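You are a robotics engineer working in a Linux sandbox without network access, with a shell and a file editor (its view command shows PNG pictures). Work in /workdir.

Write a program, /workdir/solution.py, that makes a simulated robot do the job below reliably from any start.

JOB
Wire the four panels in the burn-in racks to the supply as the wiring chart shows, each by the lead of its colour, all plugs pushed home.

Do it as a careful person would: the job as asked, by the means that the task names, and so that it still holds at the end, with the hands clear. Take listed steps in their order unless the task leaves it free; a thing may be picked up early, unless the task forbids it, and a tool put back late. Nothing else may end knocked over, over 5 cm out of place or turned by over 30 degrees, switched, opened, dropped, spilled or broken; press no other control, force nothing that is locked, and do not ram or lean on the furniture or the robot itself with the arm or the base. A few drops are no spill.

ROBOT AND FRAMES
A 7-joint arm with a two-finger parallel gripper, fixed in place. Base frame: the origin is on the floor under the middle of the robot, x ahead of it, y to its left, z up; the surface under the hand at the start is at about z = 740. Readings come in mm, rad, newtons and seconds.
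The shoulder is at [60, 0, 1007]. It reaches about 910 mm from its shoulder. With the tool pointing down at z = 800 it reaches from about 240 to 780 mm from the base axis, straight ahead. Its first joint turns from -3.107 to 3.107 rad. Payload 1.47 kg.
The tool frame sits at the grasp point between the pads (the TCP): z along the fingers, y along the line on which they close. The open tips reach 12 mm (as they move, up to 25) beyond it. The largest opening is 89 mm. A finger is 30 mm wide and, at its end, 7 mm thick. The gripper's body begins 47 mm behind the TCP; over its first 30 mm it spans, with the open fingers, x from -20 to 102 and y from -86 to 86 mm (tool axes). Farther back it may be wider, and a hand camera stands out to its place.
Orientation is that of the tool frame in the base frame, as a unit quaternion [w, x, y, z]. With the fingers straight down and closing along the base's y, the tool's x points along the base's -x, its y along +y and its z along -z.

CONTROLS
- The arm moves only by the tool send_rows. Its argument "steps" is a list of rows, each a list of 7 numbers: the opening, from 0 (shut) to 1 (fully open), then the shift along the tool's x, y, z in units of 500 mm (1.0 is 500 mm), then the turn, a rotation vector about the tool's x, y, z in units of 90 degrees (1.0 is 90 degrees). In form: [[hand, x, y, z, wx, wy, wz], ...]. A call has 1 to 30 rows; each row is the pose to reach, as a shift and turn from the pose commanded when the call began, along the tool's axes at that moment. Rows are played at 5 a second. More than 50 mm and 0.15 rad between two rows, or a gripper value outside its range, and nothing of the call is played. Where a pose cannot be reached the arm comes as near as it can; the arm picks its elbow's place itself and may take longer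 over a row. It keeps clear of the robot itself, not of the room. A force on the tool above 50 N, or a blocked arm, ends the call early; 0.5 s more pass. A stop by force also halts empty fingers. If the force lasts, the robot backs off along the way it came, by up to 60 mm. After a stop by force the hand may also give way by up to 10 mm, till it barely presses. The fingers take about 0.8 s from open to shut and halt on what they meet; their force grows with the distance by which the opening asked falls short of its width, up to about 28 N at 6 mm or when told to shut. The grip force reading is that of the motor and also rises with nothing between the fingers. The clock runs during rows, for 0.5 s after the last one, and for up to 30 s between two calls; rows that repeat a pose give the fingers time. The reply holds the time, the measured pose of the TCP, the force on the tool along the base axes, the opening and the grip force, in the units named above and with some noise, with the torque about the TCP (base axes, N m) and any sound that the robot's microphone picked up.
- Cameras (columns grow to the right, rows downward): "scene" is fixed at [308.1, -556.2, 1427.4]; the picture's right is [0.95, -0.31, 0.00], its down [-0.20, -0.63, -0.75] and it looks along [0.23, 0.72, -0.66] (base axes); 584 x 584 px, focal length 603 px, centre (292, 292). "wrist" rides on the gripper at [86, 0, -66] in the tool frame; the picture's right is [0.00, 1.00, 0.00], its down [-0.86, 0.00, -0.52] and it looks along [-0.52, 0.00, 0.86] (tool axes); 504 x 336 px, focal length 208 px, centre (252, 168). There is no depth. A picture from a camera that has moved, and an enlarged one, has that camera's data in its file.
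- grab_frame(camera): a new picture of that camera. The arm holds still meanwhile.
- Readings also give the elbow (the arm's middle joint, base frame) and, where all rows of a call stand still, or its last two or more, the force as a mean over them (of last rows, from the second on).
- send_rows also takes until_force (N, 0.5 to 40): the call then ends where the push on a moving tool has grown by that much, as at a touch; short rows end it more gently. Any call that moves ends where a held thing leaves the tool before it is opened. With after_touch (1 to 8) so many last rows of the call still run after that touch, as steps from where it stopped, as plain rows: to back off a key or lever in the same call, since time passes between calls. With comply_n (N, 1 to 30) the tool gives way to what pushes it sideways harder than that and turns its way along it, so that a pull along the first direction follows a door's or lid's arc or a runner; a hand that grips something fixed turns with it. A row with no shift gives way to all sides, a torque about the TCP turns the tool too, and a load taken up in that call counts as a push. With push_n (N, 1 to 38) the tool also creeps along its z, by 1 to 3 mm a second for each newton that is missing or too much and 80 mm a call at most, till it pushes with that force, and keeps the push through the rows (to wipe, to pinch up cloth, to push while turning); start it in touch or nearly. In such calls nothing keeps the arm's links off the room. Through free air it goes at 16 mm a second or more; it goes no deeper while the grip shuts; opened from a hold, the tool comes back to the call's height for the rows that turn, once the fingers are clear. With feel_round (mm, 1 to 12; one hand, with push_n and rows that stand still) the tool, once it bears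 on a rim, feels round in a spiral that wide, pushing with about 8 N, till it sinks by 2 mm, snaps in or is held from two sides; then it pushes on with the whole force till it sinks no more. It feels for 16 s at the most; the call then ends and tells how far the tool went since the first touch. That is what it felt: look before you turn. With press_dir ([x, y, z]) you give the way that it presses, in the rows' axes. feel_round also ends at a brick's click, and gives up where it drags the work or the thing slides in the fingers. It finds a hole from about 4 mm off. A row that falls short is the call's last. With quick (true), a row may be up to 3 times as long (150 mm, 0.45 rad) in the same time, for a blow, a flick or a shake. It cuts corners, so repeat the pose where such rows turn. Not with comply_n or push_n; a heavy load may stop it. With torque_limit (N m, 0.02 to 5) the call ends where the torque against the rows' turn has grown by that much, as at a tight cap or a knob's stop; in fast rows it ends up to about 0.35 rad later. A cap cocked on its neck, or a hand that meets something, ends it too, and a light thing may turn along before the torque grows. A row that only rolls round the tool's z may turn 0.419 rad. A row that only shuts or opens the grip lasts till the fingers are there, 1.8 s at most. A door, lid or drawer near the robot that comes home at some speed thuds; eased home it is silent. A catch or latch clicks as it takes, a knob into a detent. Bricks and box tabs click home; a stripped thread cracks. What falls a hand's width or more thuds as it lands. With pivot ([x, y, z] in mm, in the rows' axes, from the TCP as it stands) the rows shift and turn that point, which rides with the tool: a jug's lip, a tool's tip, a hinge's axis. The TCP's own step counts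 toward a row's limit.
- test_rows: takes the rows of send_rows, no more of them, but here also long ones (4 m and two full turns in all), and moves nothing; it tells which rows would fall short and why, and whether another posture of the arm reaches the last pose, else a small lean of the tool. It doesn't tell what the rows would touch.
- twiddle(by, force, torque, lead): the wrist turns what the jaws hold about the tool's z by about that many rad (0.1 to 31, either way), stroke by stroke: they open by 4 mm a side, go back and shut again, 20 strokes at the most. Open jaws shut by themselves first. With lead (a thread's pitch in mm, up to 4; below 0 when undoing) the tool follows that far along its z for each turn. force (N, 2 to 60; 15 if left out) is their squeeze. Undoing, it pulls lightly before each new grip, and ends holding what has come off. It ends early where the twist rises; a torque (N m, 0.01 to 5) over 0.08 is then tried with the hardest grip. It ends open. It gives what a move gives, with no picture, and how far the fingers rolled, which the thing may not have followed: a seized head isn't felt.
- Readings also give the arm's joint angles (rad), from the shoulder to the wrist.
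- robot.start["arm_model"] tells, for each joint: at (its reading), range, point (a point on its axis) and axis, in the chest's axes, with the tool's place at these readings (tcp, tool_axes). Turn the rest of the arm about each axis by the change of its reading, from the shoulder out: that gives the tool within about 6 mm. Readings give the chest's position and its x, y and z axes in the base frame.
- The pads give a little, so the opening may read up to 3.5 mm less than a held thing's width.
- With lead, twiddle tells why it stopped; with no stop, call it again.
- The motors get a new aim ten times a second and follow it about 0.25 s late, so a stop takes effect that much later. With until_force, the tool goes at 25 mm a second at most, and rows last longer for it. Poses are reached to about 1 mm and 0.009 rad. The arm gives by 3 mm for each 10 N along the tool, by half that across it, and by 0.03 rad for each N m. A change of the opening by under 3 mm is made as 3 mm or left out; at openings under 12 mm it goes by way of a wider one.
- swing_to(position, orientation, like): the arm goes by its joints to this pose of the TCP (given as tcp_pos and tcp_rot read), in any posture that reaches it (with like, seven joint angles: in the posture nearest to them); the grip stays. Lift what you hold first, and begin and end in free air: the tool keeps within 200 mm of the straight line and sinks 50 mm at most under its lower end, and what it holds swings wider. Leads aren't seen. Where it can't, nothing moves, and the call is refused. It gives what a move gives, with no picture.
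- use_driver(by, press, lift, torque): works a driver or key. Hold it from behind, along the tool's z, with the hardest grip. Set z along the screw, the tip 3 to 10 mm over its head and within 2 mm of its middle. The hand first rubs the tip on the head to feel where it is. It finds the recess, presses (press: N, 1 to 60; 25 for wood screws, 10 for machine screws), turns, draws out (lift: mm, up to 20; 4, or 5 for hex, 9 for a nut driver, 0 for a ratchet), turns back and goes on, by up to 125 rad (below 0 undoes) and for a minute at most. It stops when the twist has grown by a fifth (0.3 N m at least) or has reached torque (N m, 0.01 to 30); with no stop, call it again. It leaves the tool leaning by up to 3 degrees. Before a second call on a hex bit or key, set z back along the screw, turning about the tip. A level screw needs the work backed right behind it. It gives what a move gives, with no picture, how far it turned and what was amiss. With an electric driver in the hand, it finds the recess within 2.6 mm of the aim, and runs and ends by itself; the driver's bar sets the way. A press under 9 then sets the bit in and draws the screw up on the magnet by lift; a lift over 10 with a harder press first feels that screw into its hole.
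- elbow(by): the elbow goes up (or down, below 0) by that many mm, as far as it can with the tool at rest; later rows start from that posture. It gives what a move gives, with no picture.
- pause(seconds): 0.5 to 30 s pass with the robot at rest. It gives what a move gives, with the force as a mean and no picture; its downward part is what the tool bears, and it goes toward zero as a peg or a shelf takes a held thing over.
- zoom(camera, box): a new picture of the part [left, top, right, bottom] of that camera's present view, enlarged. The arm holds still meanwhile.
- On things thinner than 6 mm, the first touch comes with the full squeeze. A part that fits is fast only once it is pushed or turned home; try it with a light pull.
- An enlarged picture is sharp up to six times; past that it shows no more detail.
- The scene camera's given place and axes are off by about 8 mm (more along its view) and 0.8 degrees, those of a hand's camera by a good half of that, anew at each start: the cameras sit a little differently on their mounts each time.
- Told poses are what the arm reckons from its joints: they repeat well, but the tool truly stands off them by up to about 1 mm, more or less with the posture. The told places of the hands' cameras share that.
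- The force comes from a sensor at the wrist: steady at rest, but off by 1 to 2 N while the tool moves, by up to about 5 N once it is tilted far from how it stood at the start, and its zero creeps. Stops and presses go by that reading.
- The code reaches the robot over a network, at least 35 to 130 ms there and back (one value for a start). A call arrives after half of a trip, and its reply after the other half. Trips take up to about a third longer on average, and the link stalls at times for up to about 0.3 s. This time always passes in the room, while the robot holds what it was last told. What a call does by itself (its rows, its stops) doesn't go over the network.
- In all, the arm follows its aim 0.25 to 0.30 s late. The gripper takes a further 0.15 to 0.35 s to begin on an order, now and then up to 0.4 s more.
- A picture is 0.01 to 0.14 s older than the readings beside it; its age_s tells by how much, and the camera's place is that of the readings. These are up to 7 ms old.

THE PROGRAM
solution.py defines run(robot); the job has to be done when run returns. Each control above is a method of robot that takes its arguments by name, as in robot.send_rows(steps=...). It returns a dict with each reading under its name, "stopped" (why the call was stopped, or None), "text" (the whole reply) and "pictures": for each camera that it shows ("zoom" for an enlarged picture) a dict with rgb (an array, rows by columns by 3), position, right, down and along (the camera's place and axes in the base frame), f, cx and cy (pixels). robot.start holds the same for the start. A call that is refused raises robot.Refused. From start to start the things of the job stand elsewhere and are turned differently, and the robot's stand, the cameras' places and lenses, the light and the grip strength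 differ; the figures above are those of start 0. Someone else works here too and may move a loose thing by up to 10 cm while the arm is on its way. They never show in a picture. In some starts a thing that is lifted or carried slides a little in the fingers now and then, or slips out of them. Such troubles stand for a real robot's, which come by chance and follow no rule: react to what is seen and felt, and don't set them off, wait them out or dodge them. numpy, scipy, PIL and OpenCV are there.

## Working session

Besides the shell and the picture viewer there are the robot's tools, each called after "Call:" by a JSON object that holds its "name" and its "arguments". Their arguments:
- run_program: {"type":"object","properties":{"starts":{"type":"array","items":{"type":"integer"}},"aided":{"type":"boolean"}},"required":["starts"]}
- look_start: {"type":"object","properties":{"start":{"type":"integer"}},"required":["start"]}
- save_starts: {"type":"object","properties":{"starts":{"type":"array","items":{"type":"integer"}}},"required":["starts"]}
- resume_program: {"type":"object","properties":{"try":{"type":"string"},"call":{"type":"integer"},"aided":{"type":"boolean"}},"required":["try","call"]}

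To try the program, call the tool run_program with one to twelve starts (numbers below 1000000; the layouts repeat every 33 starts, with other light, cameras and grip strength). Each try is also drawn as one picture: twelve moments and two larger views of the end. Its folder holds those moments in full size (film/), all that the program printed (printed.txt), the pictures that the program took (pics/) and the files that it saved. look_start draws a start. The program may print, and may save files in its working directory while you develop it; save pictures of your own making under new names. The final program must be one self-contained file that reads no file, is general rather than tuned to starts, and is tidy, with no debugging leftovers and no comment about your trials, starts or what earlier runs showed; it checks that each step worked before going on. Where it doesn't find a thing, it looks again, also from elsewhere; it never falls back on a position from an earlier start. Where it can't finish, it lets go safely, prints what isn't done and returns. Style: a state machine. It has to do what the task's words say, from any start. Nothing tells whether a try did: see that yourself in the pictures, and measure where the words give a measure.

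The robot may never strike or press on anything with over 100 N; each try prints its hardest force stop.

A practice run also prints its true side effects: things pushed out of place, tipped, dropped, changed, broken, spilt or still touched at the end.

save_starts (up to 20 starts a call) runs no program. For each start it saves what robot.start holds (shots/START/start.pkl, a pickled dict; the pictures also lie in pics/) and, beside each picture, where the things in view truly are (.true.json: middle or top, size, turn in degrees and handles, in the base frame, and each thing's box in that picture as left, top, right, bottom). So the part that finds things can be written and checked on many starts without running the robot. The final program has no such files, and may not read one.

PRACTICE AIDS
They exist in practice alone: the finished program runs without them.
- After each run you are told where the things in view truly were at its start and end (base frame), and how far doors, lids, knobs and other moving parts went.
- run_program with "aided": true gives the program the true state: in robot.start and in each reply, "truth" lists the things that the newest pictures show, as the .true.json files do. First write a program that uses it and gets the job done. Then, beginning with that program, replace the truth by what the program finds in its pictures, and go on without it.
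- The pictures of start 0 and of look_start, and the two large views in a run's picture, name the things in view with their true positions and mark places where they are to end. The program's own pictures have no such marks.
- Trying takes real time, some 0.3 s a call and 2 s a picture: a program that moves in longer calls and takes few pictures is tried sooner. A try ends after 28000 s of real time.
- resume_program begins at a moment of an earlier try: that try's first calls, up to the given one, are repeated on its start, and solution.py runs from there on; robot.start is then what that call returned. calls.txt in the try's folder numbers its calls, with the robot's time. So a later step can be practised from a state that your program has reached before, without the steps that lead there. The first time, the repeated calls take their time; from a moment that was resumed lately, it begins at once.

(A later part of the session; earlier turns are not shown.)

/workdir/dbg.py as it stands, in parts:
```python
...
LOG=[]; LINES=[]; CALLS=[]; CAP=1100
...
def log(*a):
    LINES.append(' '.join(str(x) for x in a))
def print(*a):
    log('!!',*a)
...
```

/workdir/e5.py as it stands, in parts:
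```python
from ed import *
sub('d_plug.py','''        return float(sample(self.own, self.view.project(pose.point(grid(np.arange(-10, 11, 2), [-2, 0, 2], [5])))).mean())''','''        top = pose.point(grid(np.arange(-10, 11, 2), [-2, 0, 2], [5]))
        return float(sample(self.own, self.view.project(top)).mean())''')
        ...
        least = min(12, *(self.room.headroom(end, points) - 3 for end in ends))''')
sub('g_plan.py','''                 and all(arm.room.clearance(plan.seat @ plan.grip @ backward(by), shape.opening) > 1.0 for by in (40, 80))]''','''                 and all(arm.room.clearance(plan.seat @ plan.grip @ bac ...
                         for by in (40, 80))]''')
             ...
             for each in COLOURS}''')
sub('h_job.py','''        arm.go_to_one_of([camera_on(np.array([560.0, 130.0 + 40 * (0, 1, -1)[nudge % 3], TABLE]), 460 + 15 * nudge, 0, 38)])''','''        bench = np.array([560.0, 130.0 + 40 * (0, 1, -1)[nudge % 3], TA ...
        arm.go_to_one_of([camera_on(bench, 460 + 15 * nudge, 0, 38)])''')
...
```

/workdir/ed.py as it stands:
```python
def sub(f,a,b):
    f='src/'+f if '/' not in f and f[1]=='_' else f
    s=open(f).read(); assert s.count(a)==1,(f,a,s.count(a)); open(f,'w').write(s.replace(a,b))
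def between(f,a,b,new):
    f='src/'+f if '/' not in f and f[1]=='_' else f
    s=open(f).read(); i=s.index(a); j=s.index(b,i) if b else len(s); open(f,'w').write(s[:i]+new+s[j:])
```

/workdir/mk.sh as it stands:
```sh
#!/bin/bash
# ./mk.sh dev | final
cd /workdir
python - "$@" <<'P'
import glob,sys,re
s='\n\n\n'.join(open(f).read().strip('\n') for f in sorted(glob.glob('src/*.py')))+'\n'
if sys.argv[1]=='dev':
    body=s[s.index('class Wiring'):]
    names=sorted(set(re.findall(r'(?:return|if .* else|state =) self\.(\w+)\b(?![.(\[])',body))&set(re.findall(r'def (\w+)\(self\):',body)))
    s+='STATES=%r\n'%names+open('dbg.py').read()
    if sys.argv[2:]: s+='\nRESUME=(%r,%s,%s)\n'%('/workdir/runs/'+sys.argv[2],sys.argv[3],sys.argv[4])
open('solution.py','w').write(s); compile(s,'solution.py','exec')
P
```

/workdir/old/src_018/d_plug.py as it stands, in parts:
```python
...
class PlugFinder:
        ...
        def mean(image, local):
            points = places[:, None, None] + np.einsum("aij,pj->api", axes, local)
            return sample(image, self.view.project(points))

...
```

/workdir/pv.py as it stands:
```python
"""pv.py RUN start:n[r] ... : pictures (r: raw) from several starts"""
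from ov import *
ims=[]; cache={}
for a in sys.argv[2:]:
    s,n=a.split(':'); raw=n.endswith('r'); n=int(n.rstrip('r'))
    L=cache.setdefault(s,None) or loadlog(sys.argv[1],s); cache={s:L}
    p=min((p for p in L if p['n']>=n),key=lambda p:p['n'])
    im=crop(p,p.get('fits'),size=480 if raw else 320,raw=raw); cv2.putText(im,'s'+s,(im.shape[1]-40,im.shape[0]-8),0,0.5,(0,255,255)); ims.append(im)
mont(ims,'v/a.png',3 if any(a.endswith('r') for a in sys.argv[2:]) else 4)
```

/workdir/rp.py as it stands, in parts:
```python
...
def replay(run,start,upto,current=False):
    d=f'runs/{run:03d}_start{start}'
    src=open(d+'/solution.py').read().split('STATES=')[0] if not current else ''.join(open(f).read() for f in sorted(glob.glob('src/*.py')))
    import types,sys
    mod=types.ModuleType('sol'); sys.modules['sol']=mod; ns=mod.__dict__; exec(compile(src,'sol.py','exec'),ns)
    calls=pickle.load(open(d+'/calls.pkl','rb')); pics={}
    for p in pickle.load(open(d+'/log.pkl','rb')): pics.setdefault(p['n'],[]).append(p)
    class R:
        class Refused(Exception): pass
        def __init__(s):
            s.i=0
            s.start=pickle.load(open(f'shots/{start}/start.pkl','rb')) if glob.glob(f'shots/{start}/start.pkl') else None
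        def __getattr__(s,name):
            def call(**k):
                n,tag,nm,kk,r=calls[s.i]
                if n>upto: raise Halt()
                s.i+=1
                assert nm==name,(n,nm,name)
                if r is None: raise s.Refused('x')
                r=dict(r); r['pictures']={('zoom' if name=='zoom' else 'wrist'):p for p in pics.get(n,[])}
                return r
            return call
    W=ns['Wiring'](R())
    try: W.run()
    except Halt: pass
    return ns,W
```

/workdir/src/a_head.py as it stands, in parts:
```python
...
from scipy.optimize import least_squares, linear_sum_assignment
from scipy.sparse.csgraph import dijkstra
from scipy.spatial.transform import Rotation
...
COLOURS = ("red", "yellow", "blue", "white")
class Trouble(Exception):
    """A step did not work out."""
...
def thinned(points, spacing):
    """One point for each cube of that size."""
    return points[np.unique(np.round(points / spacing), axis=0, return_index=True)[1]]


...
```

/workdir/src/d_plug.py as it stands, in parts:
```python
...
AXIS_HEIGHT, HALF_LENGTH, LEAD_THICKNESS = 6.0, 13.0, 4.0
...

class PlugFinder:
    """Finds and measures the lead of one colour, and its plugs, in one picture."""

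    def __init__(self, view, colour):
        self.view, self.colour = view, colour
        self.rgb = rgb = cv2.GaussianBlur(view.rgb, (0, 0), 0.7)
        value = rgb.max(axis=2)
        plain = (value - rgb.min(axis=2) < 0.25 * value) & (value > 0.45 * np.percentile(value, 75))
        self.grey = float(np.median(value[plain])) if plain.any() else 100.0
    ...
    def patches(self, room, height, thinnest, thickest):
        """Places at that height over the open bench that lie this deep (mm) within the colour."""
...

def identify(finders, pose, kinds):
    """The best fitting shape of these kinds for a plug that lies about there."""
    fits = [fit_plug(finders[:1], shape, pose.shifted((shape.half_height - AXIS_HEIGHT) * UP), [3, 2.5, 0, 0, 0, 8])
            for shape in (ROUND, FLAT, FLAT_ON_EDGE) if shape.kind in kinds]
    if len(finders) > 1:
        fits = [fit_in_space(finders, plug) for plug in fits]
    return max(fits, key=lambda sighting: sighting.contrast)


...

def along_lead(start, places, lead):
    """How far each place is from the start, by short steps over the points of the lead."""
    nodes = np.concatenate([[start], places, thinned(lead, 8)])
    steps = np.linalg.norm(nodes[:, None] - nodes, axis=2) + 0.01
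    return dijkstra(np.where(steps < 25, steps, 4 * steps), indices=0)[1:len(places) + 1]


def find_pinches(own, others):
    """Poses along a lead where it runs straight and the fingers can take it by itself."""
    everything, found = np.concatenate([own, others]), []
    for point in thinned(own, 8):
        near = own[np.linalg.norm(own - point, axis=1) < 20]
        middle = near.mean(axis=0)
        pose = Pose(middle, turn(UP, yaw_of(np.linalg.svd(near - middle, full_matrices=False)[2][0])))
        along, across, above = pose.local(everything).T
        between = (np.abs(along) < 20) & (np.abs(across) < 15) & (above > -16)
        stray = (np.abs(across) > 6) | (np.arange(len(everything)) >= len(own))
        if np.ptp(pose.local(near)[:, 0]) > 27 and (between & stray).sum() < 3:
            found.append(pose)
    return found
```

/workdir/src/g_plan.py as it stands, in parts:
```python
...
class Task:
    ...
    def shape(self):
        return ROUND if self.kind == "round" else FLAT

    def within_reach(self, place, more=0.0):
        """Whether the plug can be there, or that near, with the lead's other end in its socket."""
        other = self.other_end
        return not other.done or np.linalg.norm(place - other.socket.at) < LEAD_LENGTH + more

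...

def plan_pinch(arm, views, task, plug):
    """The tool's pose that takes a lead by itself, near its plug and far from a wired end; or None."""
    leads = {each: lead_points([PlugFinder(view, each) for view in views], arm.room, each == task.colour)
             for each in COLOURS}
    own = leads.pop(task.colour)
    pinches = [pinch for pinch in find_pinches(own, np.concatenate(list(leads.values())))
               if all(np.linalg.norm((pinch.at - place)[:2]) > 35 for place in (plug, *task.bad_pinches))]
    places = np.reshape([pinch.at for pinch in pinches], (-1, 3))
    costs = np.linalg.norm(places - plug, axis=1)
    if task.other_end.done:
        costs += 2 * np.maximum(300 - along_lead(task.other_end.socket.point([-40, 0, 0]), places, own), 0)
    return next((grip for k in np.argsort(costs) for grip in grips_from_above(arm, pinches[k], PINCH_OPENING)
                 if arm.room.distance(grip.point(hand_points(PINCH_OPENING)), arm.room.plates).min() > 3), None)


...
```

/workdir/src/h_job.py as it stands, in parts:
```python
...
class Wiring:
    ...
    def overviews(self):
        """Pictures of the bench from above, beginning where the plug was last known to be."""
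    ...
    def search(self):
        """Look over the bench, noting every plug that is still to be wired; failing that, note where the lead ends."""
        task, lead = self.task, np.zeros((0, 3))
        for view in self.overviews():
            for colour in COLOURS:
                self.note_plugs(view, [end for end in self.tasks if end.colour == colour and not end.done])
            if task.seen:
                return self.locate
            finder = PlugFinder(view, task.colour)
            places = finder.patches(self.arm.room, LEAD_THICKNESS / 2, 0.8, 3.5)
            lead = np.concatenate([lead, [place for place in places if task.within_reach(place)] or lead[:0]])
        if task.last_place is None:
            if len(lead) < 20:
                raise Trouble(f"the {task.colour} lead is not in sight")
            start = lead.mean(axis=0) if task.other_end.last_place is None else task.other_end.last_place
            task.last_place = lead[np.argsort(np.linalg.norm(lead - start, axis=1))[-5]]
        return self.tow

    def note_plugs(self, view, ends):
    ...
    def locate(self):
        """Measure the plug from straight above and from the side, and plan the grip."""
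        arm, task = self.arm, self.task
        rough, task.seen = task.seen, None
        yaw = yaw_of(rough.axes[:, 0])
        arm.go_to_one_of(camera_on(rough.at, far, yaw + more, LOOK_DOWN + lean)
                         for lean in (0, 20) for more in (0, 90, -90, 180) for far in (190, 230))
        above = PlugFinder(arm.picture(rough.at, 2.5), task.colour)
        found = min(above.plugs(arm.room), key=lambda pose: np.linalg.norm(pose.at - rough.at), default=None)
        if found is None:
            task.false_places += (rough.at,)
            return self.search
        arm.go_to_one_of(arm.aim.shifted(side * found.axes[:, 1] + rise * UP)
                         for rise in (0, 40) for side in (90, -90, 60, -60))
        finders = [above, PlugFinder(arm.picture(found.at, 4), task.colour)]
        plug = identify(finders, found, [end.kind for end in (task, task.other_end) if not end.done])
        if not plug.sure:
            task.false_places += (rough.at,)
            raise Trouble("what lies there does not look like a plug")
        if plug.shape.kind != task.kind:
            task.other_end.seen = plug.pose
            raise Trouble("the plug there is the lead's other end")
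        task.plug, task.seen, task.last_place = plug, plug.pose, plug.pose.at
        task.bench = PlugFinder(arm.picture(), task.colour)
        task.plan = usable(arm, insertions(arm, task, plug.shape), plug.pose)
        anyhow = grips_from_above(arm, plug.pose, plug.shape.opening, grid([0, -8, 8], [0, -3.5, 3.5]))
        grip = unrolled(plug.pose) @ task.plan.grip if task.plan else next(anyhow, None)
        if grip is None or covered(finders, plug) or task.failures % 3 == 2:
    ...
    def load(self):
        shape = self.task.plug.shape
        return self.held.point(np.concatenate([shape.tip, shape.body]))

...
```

View /workdir/v/a.png

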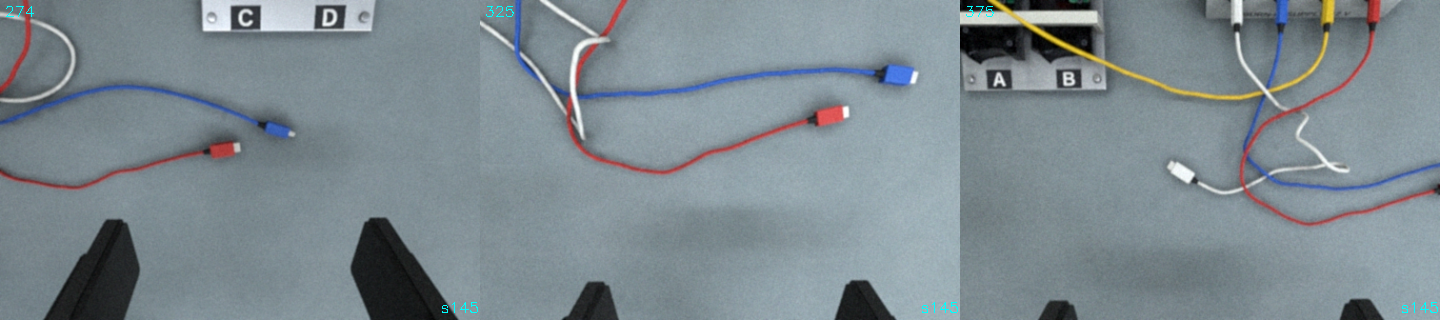

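```bash
cd /workdir && awk '/^#2[3-6][0-9] (search|locate) white/{p=1} /^#300/{p=0} p' runs/044_start145/log.txt | cut -c1-120 | head -8; python - <<'E'
import pickle
L=pickle.load(open('/workdir/runs/044_start145/log.pkl','rb'))
print([(p['n'],p['tag'],p['truth'].get('flat white plug',{}).get('centre')) for p in L if 225<p['n']<352])
E
python pv.py 44 145:245r 145:250r 145:255r 145:260r 145:265r 145:269r
```

```text
#233 search white lead to panel B
#240 locate white lead to panel B
#244 search white lead to panel B
#269 tow white lead to panel B
   pinch [541.7  46.6 765.8] plug [ 467.7 -189.   742. ]
   to [500.  186.6 768. ] [478.9 -58.9 746. ]
   pinched 3.6 [541.7  47.1 765.9] 27.8
#290 search white lead to panel B
[(233, 'locate', [582.0, 299.0, 747.0]), (236, 'search', [582.0, 299.0, 747.0]), (239, 'search', [582.0, 299.0, 747.0]), (240, 'search', [582.0, 299.0, 747.0]), (244, 'locate', [582.0, 299.0, 747.0]), (247, 'search', [582.0, 299.0, 747.0]), (250, 'search', [582.0, 299.0, 747.0]), (254, 'search', [582.0, 299.0, 747.0]), (256, 'search', [582.0, 299.0, 747.0]), (259, 'search', [582.0, 299.0, 747.0]), (263, 'search', [582.0, 299.0, 747.0]), (269, 'search', [582.0, 299.0, 747.0]), (274, 'tow', [582.0, 299.0, 747.0]), (276, 'tow', [582.0, 299.0, 747.0]), (278, 'tow', [582.0, 299.0, 747.0]), (295, 'search', [576.0, 281.0, 747.0]), (297, 'search', [576.0, 281.0, 747.0]), (300, 'search', [576.0, 281.0, 747.0]), (304, 'search', [576.0, 281.0, 747.0]), (306, 'search', [576.0, 281.0, 747.0]), (309, 'search', [576.0, 281.0, 747.0]), (313, 'search', [576.0, 281.0, 747.0]), (319, 'search', [576.0, 281.0, 747.0]), (323, 'tow', [576.0, 281.0, 747.0]), (325, 'tow', [576.0, 281.0, 747.0]), (327, 'tow', [576.0, 281.0, 747.0]), (344, 'search', [549.0, 260.0, 746.0]), (345,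 'search', [549.0, 260.0, 746.0]), (348, 'locate', [549.0, 260.0, 746.0]), (350, 'locate', [549.0, 260.0, 746.0]), (351, 'locate', [549.0, 260.0, 746.0])]
```

View /workdir/v/a.png

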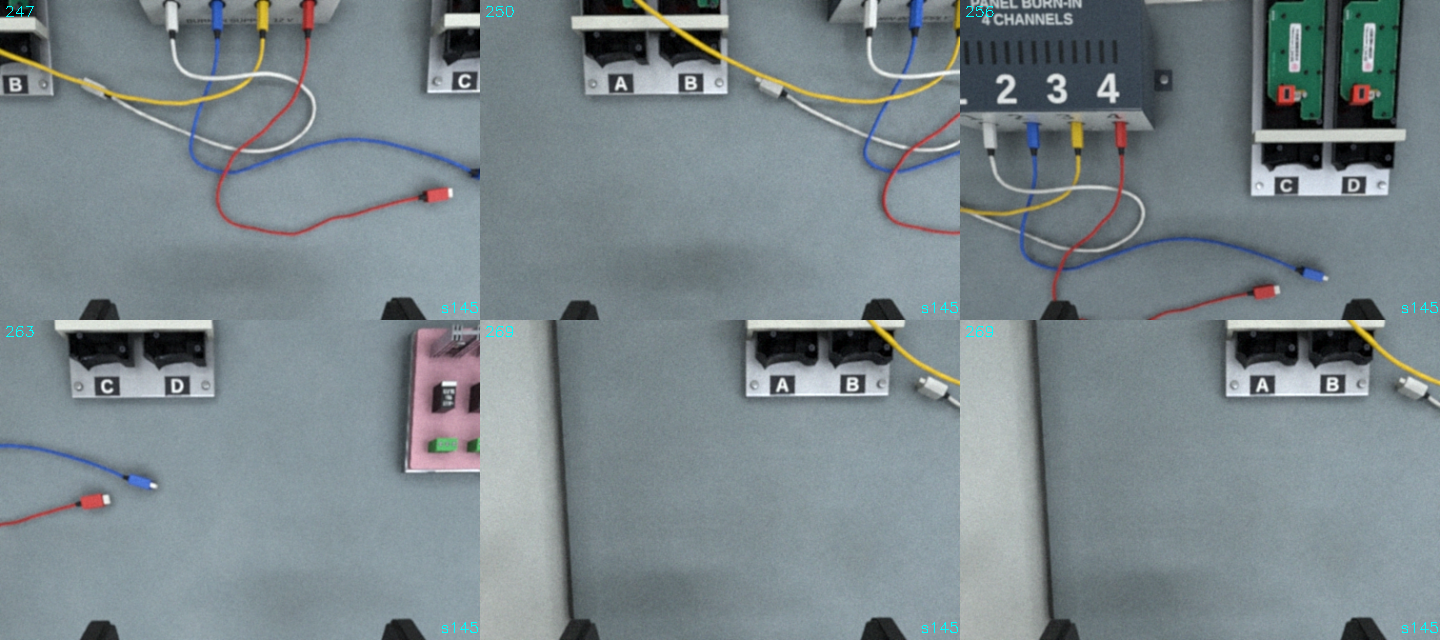

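```bash
cd /workdir && python - <<'E'
from ed import *
sub('a_head.py','import dijkstra','import connected_components, dijkstra')
sub('d_plug.py','''def along_lead(''','''def without_strays(points):
    """Of these points, thinned, those that belong to a longer piece of lead."""
    points = thinned(points, 8)
    pieces = connected_components(np.linalg.norm(points[:, None] - points, axis=2) < 15)[1]
    return points[np.bincount(pieces)[pieces] > 10]


def along_lead(''')
sub('h_job.py','''        if task.last_place is None:
            if len(lead) < 20:
                raise Trouble(f"the {task.colour} lead is not in sight")
            start = lead.mean(axis=0) if task.other_end.last_place is None else task.other_end.last_place
            task.last_place = lead[np.argsort(np.linalg.norm(lead - start, axis=1))[-5]]
        return self.tow
''','''        lead = without_strays(lead)
        if len(lead) and (task.last_place is None or np.linalg.norm(lead - task.last_place, axis=1).min() > 150):
            start = lead.mean(axis=0) if task.other_end.last_place is None else task.other_end.last_place
            task.last_place = lead[np.linalg.norm(lead - start, axis=1).argmax()]
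        if task.last_place is None:
            raise Trouble(f"the {task.colour} lead is not in sight")
        return self.tow
''')
sub('h_job.py','''default=None)
        if found is None:
            task.false_places += (rough.at,)
            return self.search
''','''default=rough)
''')
sub('h_job.py','''        if not plug.sure:
            task.false_places += (rough.at,)
            raise Trouble("what lies there does not look like a plug")
''','''        if not plug.sure:
            task.false_places, task.last_place = (*task.false_places, rough.at), rough.at
            return self.search
''')
E
./mk.sh dev; cat > t55.py <<'E'
from rp import *
np.set_printoptions(precision=0,suppress=True)
run,start=44,145
d=f'runs/{run:03d}_start{start}'; LOG=pickle.load(open(d+'/log.pkl','rb'))
ns,W=replay(run,start,243)
exec(''.join(open(f).read() for f in sorted(glob.glob('src/*.py'))),ns)
for lo,hi in ((245,270),(291,320)):
  for col in ns['COLOURS']:
    lead=np.zeros((0,3))
    for p in LOG:
        if lo<p['n']<hi and p['tag']=='search':
            f=ns['PlugFinder'](ns['View'](p,W.arm.mount),col); pl=f.patches(W.arm.room,2,0.8,3.5)
            lead=np.concatenate([lead,[q for q in pl if np.linalg.norm(q-[655,130,780])<560] or lead[:0]])
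    l=ns['without_strays'](lead); print('>',col,len(lead),len(l),len(l) and l[np.linalg.norm(l-[655,202,780],axis=1).argmax()],p['truth'].get(f'flat {col} plug',{}).get('centre'))
print(ns['without_strays'](np.zeros((0,3))).shape)
p=[p for p in LOG if p['n']==244][0]; f=ns['PlugFinder'](ns['View'](p,W.arm.mount),'white')
r=ns['identify']([f],ns['Pose'](np.array([582,299,746.]),ns['turn'](ns['UP'],65)),['flat']); print('>',r.pose.at,r.contrast,r.coloured,r.shape.width)
E
python t55.py 2>&1 | tail -12
```

```text
chart: A yellow 3, B white 1, C red 4, D blue 2
> red 3444 150 [ 449. -126.  742.] [685.0, -125.0, 789.0]
> yellow 2381 135 [590. 341. 742.] [685.0, 485.0, 789.0]
> blue 4628 151 [ 465. -183.  742.] [685.0, -207.0, 789.0]
> white 5278 262 [445. -12. 742.] [685.0, 403.0, 789.0]
> red 4038 156 [ 449. -124.  742.] [685.0, -125.0, 789.0]
> yellow 2691 130 [592. 340. 742.] [685.0, 485.0, 789.0]
> blue 5468 142 [ 485. -185.  742.] [685.0, -207.0, 789.0]
> white 4993 312 [436.  -5. 742.] [685.0, 403.0, 789.0]
(0, 3)
> [581. 300. 748.] 0.4824197590351105 0.5706864595413208 12.0
```

```bash
cd /workdir && cat > t55.py <<'E'
from rp import *
import cv2
np.set_printoptions(precision=0,suppress=True)
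run,start=44,145
d=f'runs/{run:03d}_start{start}'; LOG=pickle.load(open(d+'/log.pkl','rb'))
ns,W=replay(run,start,243)
exec(''.join(open(f).read() for f in sorted(glob.glob('src/*.py'))),ns)
im=np.zeros((400,1400,3),np.uint8)
for j,(lo,hi) in enumerate(((245,270),(291,320))):
  for col,y in zip(ns['COLOURS'],(58,106,154,202)):
    lead=np.zeros((0,3))
    for p in LOG:
        if lo<p['n']<hi and p['tag']=='search':
            f=ns['PlugFinder'](ns['View'](p,W.arm.mount),col); pl=f.patches(W.arm.room,2,0.8,3.5)
            lead=np.concatenate([lead,[q for q in pl if np.linalg.norm(q-[655,130,780])<560] or lead[:0]])
    l=ns['without_strays'](lead); a=np.array([655,y,780.])
    print('>',col,len(lead),len(l),l[np.linalg.norm(l-a,axis=1).argmax()],l[ns['along_lead'](a,l,l).argmax()])
    if col=='white':
        for q in lead: cv2.circle(im,(int(j*700+450-q[1]),int(720-q[0])),1,(90,90,90))
        for q in l: cv2.circle(im,(int(j*700+450-q[1]),int(720-q[0])),2,(255,255,255),-1)
cv2.imwrite('v/a.png',im)
E
python t55.py 2>&1 | tail -8
```

```text
> red 3444 150 [ 449. -126.  742.] [ 461. -125.  742.]
> yellow 2381 135 [590. 341. 742.] [629. 341. 742.]
> blue 4628 151 [ 465. -183.  742.] [ 465. -183.  742.]
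> white 5278 262 [445. -12. 742.] [445. -12. 742.]
> red 4038 156 [ 449. -124.  742.] [ 454. -125.  742.]
> yellow 2691 130 [592. 340. 742.] [628. 341. 742.]
> blue 5468 142 [ 485. -185.  742.] [ 494. -186.  742.]
> white 4993 312 [436.  -5. 742.] [796. 324. 742.]
```

View /workdir/v/a.png

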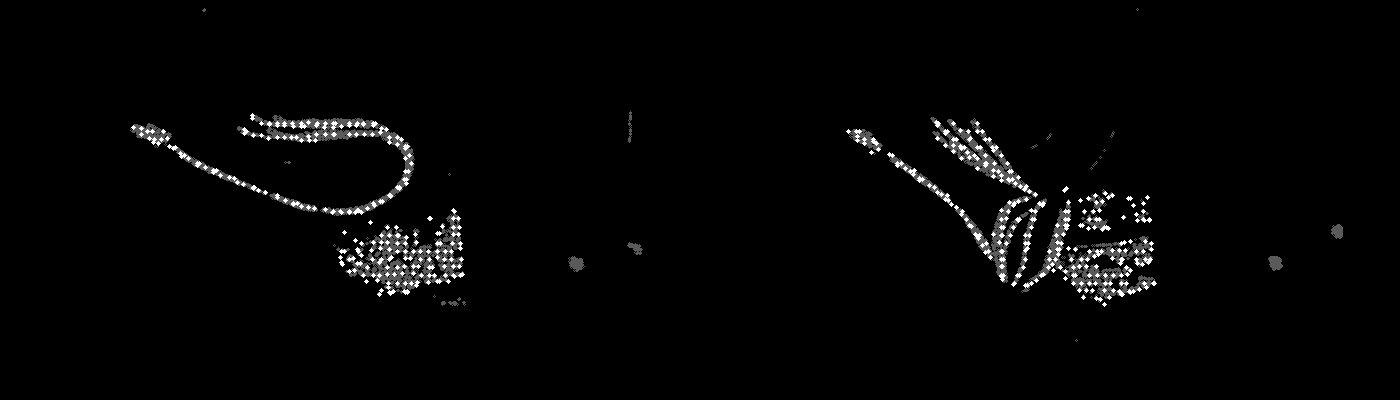

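```bash
cd /workdir && python - <<'E'
from ed import *
between('d_plug.py','def without_strays','def along_lead','''def agreed(sightings):
    """Places on a lead, 10 mm apart, that two or more pictures show, and that belong to a longer piece of it."""
    cells = np.concatenate([np.zeros((0, 3)), *(np.unique(np.round(places / 10), axis=0) for places in sightings)])
    cells, counts = np.unique(cells, axis=0, return_counts=True)
    places = 10 * cells[counts > 1]
    pieces = connected_components(np.linalg.norm(places[:, None] - places, axis=2) < 25)[1]
    return places[np.bincount(pieces)[pieces] > 7]


''')
between('h_job.py','        task, lead = self.task, np.zeros((0, 3))','        if len(lead) and','''        task, sightings = self.task, []
        for view in self.overviews():
            for colour in COLOURS:
                self.note_plugs(view, [end for end in self.tasks if end.colour == colour and not end.done])
            if task.seen:
                return self.locate
            sightings.append(PlugFinder(view, task.colour).patches(self.arm.room, LEAD_THICKNESS / 2, 0.8, 3.5))
        lead = np.array([place for place in agreed(sightings) if task.within_reach(place)])
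''')
sub('h_job.py','task.last_place = lead[np.linalg.norm(lead - start, axis=1).argmax()]','task.last_place = lead[along_lead(start, lead, lead).argmax()]')
E
./mk.sh dev; cat > t55.py <<'E'
from rp import *
import cv2,re
np.set_printoptions(precision=0,suppress=True)
ns,W=replay(44,145,243)
exec(''.join(open(f).read() for f in sorted(glob.glob('src/*.py'))),ns)
print(ns['agreed']([]).shape, ns['agreed']([np.zeros((0,3))]*2).shape)
LOG=pickle.load(open('runs/044_start145/log.pkl','rb'))
im=np.zeros((400,1400,3),np.uint8)
for j,(lo,hi) in enumerate(((245,270),(291,320))):
  for col,y,c in zip(ns['COLOURS'],(58,106,154,202),((0,0,255),(0,255,255),(255,100,0),(255,255,255))):
    S=[ns['PlugFinder'](ns['View'](p,W.arm.mount),col).patches(W.arm.room,2,0.8,3.5) for p in LOG if lo<p['n']<hi and p['tag']=='search']
    l=ns['agreed'](S); a=np.array([655,y,780.])
    print('>',col,len(l),l[np.linalg.norm(l-a,axis=1).argmax()],l[ns['along_lead'](a,l,l).argmax()])
    for q in l: cv2.circle(im,(int(j*700+450-q[1]),int(820-q[0])),2,c,-1)
cv2.imwrite('v/a.png',im)
E
python t55.py 2>&1 | tail -9
```

```text
(0, 3) (0, 3)
> red 74 [ 450. -120.  740.] [ 460. -120.  740.]
> yellow 49 [590. 330. 740.] [610. 330. 740.]
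> blue 79 [ 470. -180.  740.] [ 470. -180.  740.]
> white 81 [540.  40. 740.] [510. 140. 740.]
> red 88 [ 440. -110.  740.] [ 460. -120.  740.]
> yellow 57 [600. 340. 740.] [600. 340. 740.]
> blue 96 [ 490. -190.  740.] [ 500. -190.  740.]
> white 88 [440.  80. 740.] [440.  80. 740.]
```

```bash
cd /workdir && python - <<'E'
from ed import *
sub('d_plug.py','steps, 4 * steps)','steps, 15 * steps)')
E
./mk.sh dev; python t55.py 2>&1 | grep white; cat > t54.py <<'E'
from rp import *
import sys,time,re
np.set_printoptions(precision=0,suppress=True)
for run,start in ((44,140),):
  d=f'runs/{run:03d}_start{start}'; L=open(d+'/log.txt').read(); LOG=pickle.load(open(d+'/log.pkl','rb'))
  ns,W=replay(run,start,465)
  exec(''.join(open(f).read() for f in sorted(glob.glob('src/*.py'))),ns)
  for m in re.finditer(r'#(\d+) tow white lead to panel.*\n +pinch \[(.*?)\] plug \[(.*?)\]',L):
    P=[p for p in LOG if p['tag']=='tow' and p['n']>int(m[1])][:3]
    views=[ns['View'](p,W.arm.mount) for p in P]
    t=W.task; plug=np.array(m[3].split(),float); t.bad_pinches=()
    g=ns['plan_pinch'](W.arm,views,t,plug)
    print('>',m[1],'plug',plug,'old',m[2],'new',g and g.at)
E
python t54.py 2>&1 | grep -E "^>|Error"
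```

```text
chart: A yellow 3, B white 1, C red 4, D blue 2
> white 81 [540.  40. 740.] [590. 320. 740.]
> white 88 [440.  80. 740.] [590. 300. 740.]
> 455 plug [576. 251. 749.] old 543.1 212.6 784.4 new [543. 213. 784.]
> 551 plug [576. 253. 749.] old 511.3 231.2 765.8 new [541. 209. 782.]
> 641 plug [576. 253. 748.] old 508.9 270.8 765.8 new [542. 214. 787.]
> 684 plug [578. 254. 749.] old 490.7 304.4 765.8 new [542. 212. 784.]
> 750 plug [581. 252. 748.] old 545.9 203.9 783.8 new [546. 204. 784.]
> 793 plug [580. 252. 748.] old 510.6 217.4 769.5 new [545. 202. 786.]
> 851 plug [580. 251. 748.] old 495.1 250.7 765.8 new [541. 201. 788.]
> 885 plug [581. 251. 748.] old 472.2 281.5 765.8 new [544. 206. 785.]
```

```bash
cd /workdir && python - <<'E'
from ed import *
between('d_plug.py','def along_lead','def find_pinches','''def along_lead(start, places, lead):
    """How far each place is from the start, by short steps over the points of the lead; gaps count for much more."""
    nodes = np.concatenate([places, thinned(lead, 8)])
    first, steps = np.linalg.norm(nodes - start, axis=1), np.linalg.norm(nodes[:, None] - nodes, axis=2) + 0.01
    return first.min() + dijkstra(np.where(steps < 25, steps, 15 * steps), indices=first.argmin())[:len(places)]


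''')
sub('g_plan.py','    if task.other_end.done:\n        costs','    if pinches and task.other_end.done:\n        costs')
E
./mk.sh dev; python t55.py 2>&1 | grep "> white"; python t54.py 2>&1 | grep -E "^>|Error"
```

```text
> white 81 [540.  40. 740.] [590. 320. 740.]
> white 88 [440.  80. 740.] [590. 300. 740.]
> 455 plug [576. 251. 749.] old 543.1 212.6 784.4 new [543. 388. 767.]
> 551 plug [576. 253. 749.] old 511.3 231.2 765.8 new [511. 363. 780.]
> 641 plug [576. 253. 748.] old 508.9 270.8 765.8 new [494. 336. 766.]
> 684 plug [578. 254. 749.] old 490.7 304.4 765.8 new [483. 340. 766.]
> 750 plug [581. 252. 748.] old 545.9 203.9 783.8 new [472. 327. 771.]
> 793 plug [580. 252. 748.] old 510.6 217.4 769.5 new [478. 328. 772.]
> 851 plug [580. 251. 748.] old 495.1 250.7 765.8 new [482. 329. 768.]
> 885 plug [581. 251. 748.] old 472.2 281.5 765.8 new [470. 330. 770.]
```

```bash
cd /workdir && ls && cat mk.sh && wc -l src/* && awk 'length>120{print FILENAME": "FNR}' src/*
```

```text
ba0.py
charts.pkl
cl.py
dbg.py
dev.py
e1.py
e2.py
e3.py
e4.py
e5.py
ed.py
exp_ins.py
exp_look.py
exp_look2.py
exp_probe.py
exp_ret.py
geo0.py
held.pkl
held.py
heldR.pkl
hook_deep.py
hook_half.py
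hook_reseat.py
kin.py
lib.py
mk.sh
old
ov.py
pics
probe1.py
pv.py
raw.py
rp.py
runs
shots
show.py
sim.py
sm.py
solution.py
src
start0
t1.py
t10.py
t11.py
t12.py
t13.py
t14.py
t15.py
t16.py
t17.py
t18.py
t19.py
t2.py
t20.py
t21.py
t22.py
t23.py
t24.py
t25.py
t3.py
t30.py
t31.py
t32.py
t33.py
t4.py
t40.py
t41.py
t42.py
t43.py
t44.py
t5.py
t50.py
t51.py
t52.py
t53.py
t54.py
t55.py
t6.py
t7.py
t8.py
t9.py
tools.py
v
#!/bin/bash
# ./mk.sh dev | final
cd /workdir
python - "$@" <<'P'
import glob,sys,re
s='\n\n\n'.join(open(f).read().strip('\n') for f in sorted(glob.glob('src/*.py')))+'\n'
if sys.argv[1]=='dev':
    body=s[s.index('class Wiring'):]
    names=sorted(set(re.findall(r'(?:return|if .* else|state =) self\.(\w+)\b(?![.(\[])',body))&set(re.findall(r'def (\w+)\(self\):',body)))
    s+='STATES=%r\n'%names+open('dbg.py').read()
    if sys.argv[2:]: s+='\nRESUME=(%r,%s,%s)\n'%('/workdir/runs/'+sys.argv[2],sys.argv[3],sys.argv[4])
open('solution.py','w').write(s); compile(s,'solution.py','exec')
P
   94 src/a_head.py
   89 src/b_view.py
  158 src/c_fix.py
  266 src/d_plug.py
  161 src/e_model.py
  257 src/f_arm.py
  209 src/g_plan.py
  469 src/h_job.py
 1703 total
```

```bash
cd /workdir && cat src/a_head* src/b_view* src/c_fix*
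```

```text
"""Wire the four burn-in panels to the supply as the wiring chart shows.

The hand camera finds the sockets (and, from them, its own place on the hand) and
reads the chart and the labels. Then each plug is picked up, measured in the fingers
and felt into its socket; at the end every plug is checked by sight.
Lengths are in mm and angles in degrees, but for the joints (rad).
"""
import contextlib
import functools
import itertools
from dataclasses import dataclass, replace

import cv2
import numpy as np
from scipy import ndimage
from scipy.optimize import least_squares, linear_sum_assignment
from scipy.sparse.csgraph import connected_components, dijkstra
from scipy.spatial.transform import Rotation

TABLE = 740.0
UP = np.array([0.0, 0.0, 1.0])
COLOURS = ("red", "yellow", "blue", "white")


class Trouble(Exception):
    """A step did not work out."""


# ---------------------------------------------------------------- geometry

def unit(v):
    return np.asarray(v, float) / np.linalg.norm(v)


def heading(yaw):
    return np.array([np.cos(np.radians(yaw)), np.sin(np.radians(yaw)), 0.0])


def yaw_of(v):
    return float(np.degrees(np.arctan2(v[1], v[0])))


def turn(axis, angle):
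    return Rotation.from_rotvec(np.radians(angle) * np.asarray(axis, float)).as_matrix()


def rotvec(matrix):
    return Rotation.from_matrix(matrix).as_rotvec()


def frame(forward, top):
    """Axes (forward, left, top) as columns."""
    return np.stack([forward, np.cross(top, forward), top], axis=1)


def hand(yaw, tilt):
    """Tool axes with the camera's side toward yaw and the fingers leaning that way by tilt."""
    return turn(UP, yaw) @ turn([0, 1, 0], -tilt) @ np.diag([1.0, -1.0, -1.0])


def grid(*ranges):
    return np.array(list(itertools.product(*ranges)), float)


def thinned(points, spacing):
    """One point for each cube of that size."""
    return points[np.unique(np.round(points / spacing), axis=0, return_index=True)[1]]


@dataclass
class Pose:
    at: np.ndarray
    axes: np.ndarray

    def __matmul__(self, other):
        return Pose(self.point(other.at), self.axes @ other.axes)

    def point(self, local):
        return self.at + np.asarray(local, float) @ self.axes.T

    def local(self, point):
        return (np.asarray(point, float) - self.at) @ self.axes

    def inverse(self):
        return Pose(-self.at @ self.axes, self.axes.T)

    def shifted(self, by):
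        return Pose(self.at + by, self.axes)

    def toward(self, other, share):
        swing = Rotation.from_rotvec(share * rotvec(other.axes @ self.axes.T)).as_matrix()
        return Pose(self.at + share * (other.at - self.at), swing @ self.axes)


# ---------------------------------------------------------------- pictures

CAMERA_ON_HAND = Pose(np.array([86.0, 0.0, -66.0]),
                      np.array([[0.0, -0.856, -0.517], [1.0, 0.0, 0.0], [0.0, -0.517, 0.856]]))
HUES = {"red": (2, 20), "yellow": (49, 20), "green": (152, 30), "blue": (220, 22)}


class Mount:
    """How the hand camera truly sits, relative to its told place."""

    def __init__(self):
        self.set(np.zeros(6))

    def set(self, values):
        self.error = Pose(np.array(values[:3]), Rotation.from_rotvec(np.radians(values[3:6])).as_matrix())


class View:
    """A picture of the hand camera with its geometry."""

    def __init__(self, picture, mount):
        self.rgb = np.asarray(picture["rgb"], np.float32)
        axes = np.stack([picture[k] for k in ("right", "down", "along")], axis=1)
        self.told = Pose(np.asarray(picture["position"], float), axes)
        self.mount = mount
        self.f = float(picture["f"])
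        self.centre = np.array([picture["cx"], picture["cy"]], float) - 0.5

    @property
    def eye(self):
        return self.told @ self.mount.error

    def project(self, points):
        local = self.eye.local(points)
        return self.centre + self.f * local[..., :2] / np.maximum(local[..., 2:], 1.0)

    def sees(self, points, margin=0):
        uv = self.project(points)
        return np.all((uv >= margin) & (uv < np.array(self.rgb.shape[1::-1]) - margin), axis=-1)

    def on_level(self, uv, z):
        eye, flat = self.eye, (np.asarray(uv, float) - self.centre) / self.f
        rays = np.concatenate([flat, np.ones_like(flat[..., :1])], axis=-1) @ eye.axes.T
        return eye.at + rays * (z - eye.at[2]) / np.minimum(rays[..., 2:], -1e-3)

    def pixels_per_mm(self, point):
        return self.f / self.eye.local(point)[2]


def sample(image, uv):
    """The image's values at these pixel places."""
    rows = np.ascontiguousarray(uv, np.float32).reshape(-1, uv.shape[-2], 2)
    parts = [cv2.remap(image, rows[k:k + 30000], None, cv2.INTER_LINEAR, borderMode=cv2.BORDER_REPLICATE)
             for k in range(0, len(rows), 30000)]
    return np.concatenate(parts).reshape(uv.shape[:-1] + image.shape[2:])


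def ramp(x, low, high):
    return np.clip((x - low) / (high - low), 0.0, 1.0).astype(np.float32)


def tone(rgb, name, grey=None):
    """How much each pixel is of that colour, 0 to 1; grey is the brightness of the bench."""
    hue, saturation, value = cv2.split(cv2.cvtColor(rgb + 2.0, cv2.COLOR_RGB2HSV))
    if name in HUES:
        middle, width = HUES[name]
        near = ramp(np.abs((hue - middle + 180) % 360 - 180), width + 4, width - 4)
        return near * ramp(saturation, 0.33, 0.52) * ramp(value, 14, 30)
    if name == "white":
        return ramp(value / grey, 1.15, 1.45) * ramp(saturation, 0.36, 0.26)
    return ramp(value / grey, 0.72, 0.48)


def blobs(mask, least):
    """The connected parts of a mask that have at least so many pixels."""
    labels, count = ndimage.label(mask)
    sizes = np.bincount(labels.ravel(), minlength=count + 1)
    return [labels == k for k in range(1, count + 1) if sizes[k] >= least]


def middle_of(weights):
    return np.array(ndimage.center_of_mass(weights)[::-1])


def grown(mask, by):
    disc = cv2.getStructuringElement(cv2.MORPH_ELLIPSE, (2 * int(by) + 1,) * 2)
    return cv2.dilate(mask.astype(np.uint8), disc) > 0


# ---------------------------------------------------------------- fixtures

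SLOT_HEIGHT, SLOT_PITCH, BLOCK_WIDTH = 35.5, 82.0, 17.0
HOLE_HEIGHT, HOLE_PITCH = 40.0, 48.0
GLYPHS = {
    "A": "..##.. ..##.. .####. .#..#. .####. ###### #....#",
    "B": "#####. ##..## ##..## #####. ##..## ##..## #####.",
    "C": ".####. ##..## ##.... ##.... ##.... ##..## .####.",
    "D": "####.. ##.### ##..## ##..## ##..## ##.### ####..",
    "1": ".###.. ####.. ..##.. ..##.. ..##.. ..##.. ######",
    "2": ".####. ##..## ....## ...##. .###.. ##.... ######",
    "3": ".####. ##..## ....## ..###. ....## ##..## .####.",
    "4": "...##. ..###. .####. .#.##. ##.##. ###### ...##.",
}


def find_racks(view):
    """Rough middles of the racks: pairs of red socket blocks on green boards."""
    boards = tone(view.rgb, "green") > 0.5
    blocks = [view.on_level(middle_of(blob), TABLE + SLOT_HEIGHT - 5)
              for blob in blobs(grown(tone(view.rgb, "red") > 0.5, 1), 16)
              if (grown(blob, 3) & boards).sum() > 0.12 * blob.sum()]
    return [(a + b) / 2 for a, b in itertools.combinations(blocks, 2)
            if abs(np.linalg.norm(a - b) - SLOT_PITCH) < 12 and abs(a[0] - b[0]) < 40]


def find_slots(view, near):
    """Pixel places of a rack's two slots, the left one first, or None."""
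    red = tone(view.rgb, "red") > 0.5
    redness = view.rgb[..., 0] - view.rgb[..., 1:].mean(axis=2)
    found = []
    for blob in blobs(ndimage.binary_fill_holes(red) & ~red, 20):
        inner = grown(blob, 2)
        rim = np.median(redness[grown(inner, 1) & ~inner])
        uv = middle_of(ramp(redness / max(rim, 1.0), 0.8, 0.2) * inner)
        outline = view.on_level(np.argwhere(blob)[:, ::-1], TABLE + SLOT_HEIGHT)[:, :2]
        short, long = sorted(cv2.minAreaRect(outline.astype(np.float32))[1])
        place = view.on_level(uv, TABLE + SLOT_HEIGHT)
        if 2 < short < 9.5 and 8 < long < 16 and np.linalg.norm(place - near) < 110:
            found.append((place, uv))
    found.sort(key=lambda item: -item[0][1])
    for a, b in itertools.combinations(found, 2):
        if abs(np.linalg.norm(a[0] - b[0]) - SLOT_PITCH) < 7:
            return np.array([a[1], b[1]])
    return None


def block_offset(view, block):
    """How far along the pose's y a slot's red block is seen from there; 0 where it is partly hidden."""
    sides = np.arange(-16, 16.1, 0.2)
    redness = view.rgb[..., 0] - view.rgb[..., 1:].max(axis=2)
    profile = sample(redness, view.project(block.point(grid([-1.5, 0, 1.5], sides, [6]).reshape(3, -1, 3)))).max(axis=0)
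    red = sides[profile > 0.4 * np.percentile(profile, 75)]
    return (red[0] + red[-1]) / 2 if len(red) and abs(red[-1] - red[0] - BLOCK_WIDTH) < 1 else 0.0


def find_holes(view):
    """Pixel places of the supply's four round sockets, from left to right, or None."""
    bright = view.rgb.mean(axis=2)
    share = bright / (ndimage.grey_closing(bright, size=(45, 45)) + 1)
    found = []
    for blob in blobs(ndimage.binary_fill_holes(share < 0.65), 60):
        outline = max(cv2.findContours(blob.astype(np.uint8), cv2.RETR_EXTERNAL, cv2.CHAIN_APPROX_NONE)[0], key=len)
        if len(outline) < 12 or blob.sum() > 2500:
            continue
        wide, high = cv2.fitEllipse(outline)[1]
        if abs(np.pi * (wide + 1) * (high + 1) / 4 / blob.sum() - 1) < 0.07:
            core = ndimage.binary_erosion(blob, iterations=2)
            uv = middle_of(np.maximum(ramp(share, 0.85, 0.45) * grown(blob, 2), core))
            found.append((view.on_level(uv, TABLE + HOLE_HEIGHT), uv))
    found.sort(key=lambda item: -item[0][1])
    for four in itertools.combinations(found[:20], 4):
        steps = np.diff([place for place, _ in four], axis=0)
        if np.abs(steps - steps.mean(axis=0)).max() < 2.5 and abs(np.linalg.norm(steps[1]) - HOLE_PITCH) < 6:
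            return np.array([uv for _, uv in four])
    return None


def triangulate(mount, sightings, heights):
    """Fit the camera's mount and the sockets' places to all sightings: (view, socket numbers, pixels)."""
    places = np.zeros((len(heights), 3))
    for view, numbers, uv in sightings:
        places[numbers] = view.on_level(uv, TABLE + heights[numbers[0]])

    def misses(x):
        mount.set(x[:6])
        points = x[6:].reshape(-1, 3)
        seen = [(view.project(points[numbers]) - uv).ravel() / view.pixels_per_mm(points[numbers[0]])
                for view, numbers, uv in sightings]
        level = (points[:, 2] - TABLE - heights) / 6
        gaps = np.linalg.norm(points[[0, 2, 4]] - points[[1, 3, 7]], axis=1)
        spacing = gaps - [SLOT_PITCH, SLOT_PITCH, 3 * HOLE_PITCH]
        return np.concatenate(seen + [x[:3] / 25, x[3:6] / 3, level, spacing])

    fit = least_squares(misses, np.r_[np.zeros(6), places.ravel()], loss="soft_l1", f_scale=0.5)
    return fit.x[6:].reshape(-1, 3), float(np.sqrt(np.mean(misses(fit.x) ** 2)))


def glyph_scores(patch, names):
    """How well the bright sign in the middle of a patch matches each of these glyphs."""
    patch = cv2.normalize(patch, None, 0, 255, cv2.NORM_MINMAX).astype(np.uint8)
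    mask = cv2.threshold(patch, 0, 1, cv2.THRESH_BINARY + cv2.THRESH_OTSU)[1]
    inside = [blob for blob in blobs(mask, 0.015 * mask.size) if blob.sum() == blob[1:-1, 1:-1].sum()]
    if not inside:
        return np.zeros(len(names))
    sign = max(inside, key=np.sum)
    sign = sign[ndimage.find_objects(sign.astype(int))[0]].astype(np.float32)
    sign = cv2.resize(sign, (6, 7), interpolation=cv2.INTER_AREA).ravel()
    shapes = [[cell == "#" for cell in GLYPHS[name].replace(" ", "")] for name in names]
    return np.nan_to_num([np.corrcoef(sign, shape)[0, 1] for shape in shapes])


def label_scores(view, centre, right, up, names, dark=False):
    """Glyph scores of a label that spans centre +- right and +- up."""
    across, down = np.meshgrid(np.linspace(-1, 1, 72), np.linspace(-1, 1, 72))
    points = centre + across[..., None] * right - down[..., None] * up
    if not view.sees(centre, 8):
        return np.zeros(len(names))
    return glyph_scores(sample(view.rgb, view.project(points)).mean(axis=2) * (-1 if dark else 1), names)


def assign(scores, names):
    """Give each of four signs its own name; None where the signs leave a doubt."""
    scores = np.asarray(scores)
    rows, columns = linear_sum_assignment(-scores)
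    best = scores[rows, columns]
    return [names[k] for k in columns] if np.sort(best)[1] > 0.55 else None


def read_chart(view):
    """The chart's rows as (panel, colour, channel), or None."""
    value = view.rgb.max(axis=2)
    dark = value < 0.5 * np.percentile(value, 85)
    solid = ndimage.binary_opening(ndimage.binary_fill_holes(dark), np.ones((19, 19)))
    tiles = []
    for blob in blobs(solid, 400):
        wide, high = cv2.boundingRect(blob.astype(np.uint8))[2:]
        surround = grown(blob, 6) & ~grown(blob, 3)
        if 0.7 < wide / high < 1.7 and 0.7 * wide * high < blob.sum() < 4500 and dark[surround].mean() < 0.25:
            slant = np.polyfit(*np.nonzero(blob), 1)[0]
            square = np.stack(np.meshgrid(*[np.linspace(-0.5, 0.5, 72)] * 2), axis=-1)
            patch = sample(np.where(blob, value, np.percentile(value[blob], 20)).astype(np.float32),
                           middle_of(blob) + square @ [[blob.sum() / high, 0], [slant * high, high]])
            if glyph_scores(patch, GLYPHS).max() > 0.55:
                tiles.append((middle_of(blob), patch))
    if len(tiles) != 8:
        return None
    tiles.sort(key=lambda tile: tile[0][0])
    left, right = (sorted(side, key=lambda tile: tile[0][1]) for side in (tiles[:4], tiles[4:]))
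    panels = assign([glyph_scores(patch, "ABCD") for _, patch in left], "ABCD")
    channels = assign([glyph_scores(patch, "1234") for _, patch in right], "1234")
    bars = np.array([np.linspace(a[0], b[0], 30)[6:-6] for a, b in zip(left, right)])
    bands = bars[:, None] + grid([0], np.linspace(-0.35, 0.35, 15))[:, None] * np.linalg.norm(left[1][0] - left[0][0])
    tones = np.array([sample(tone(view.rgb, name), bands).mean(axis=2).max(axis=1) for name in COLOURS[:3]]).T
    colours = assign(np.c_[tones, 1 - tones.max(axis=1)], COLOURS)
    return list(zip(panels, colours, channels)) if panels and colours and channels else None
```

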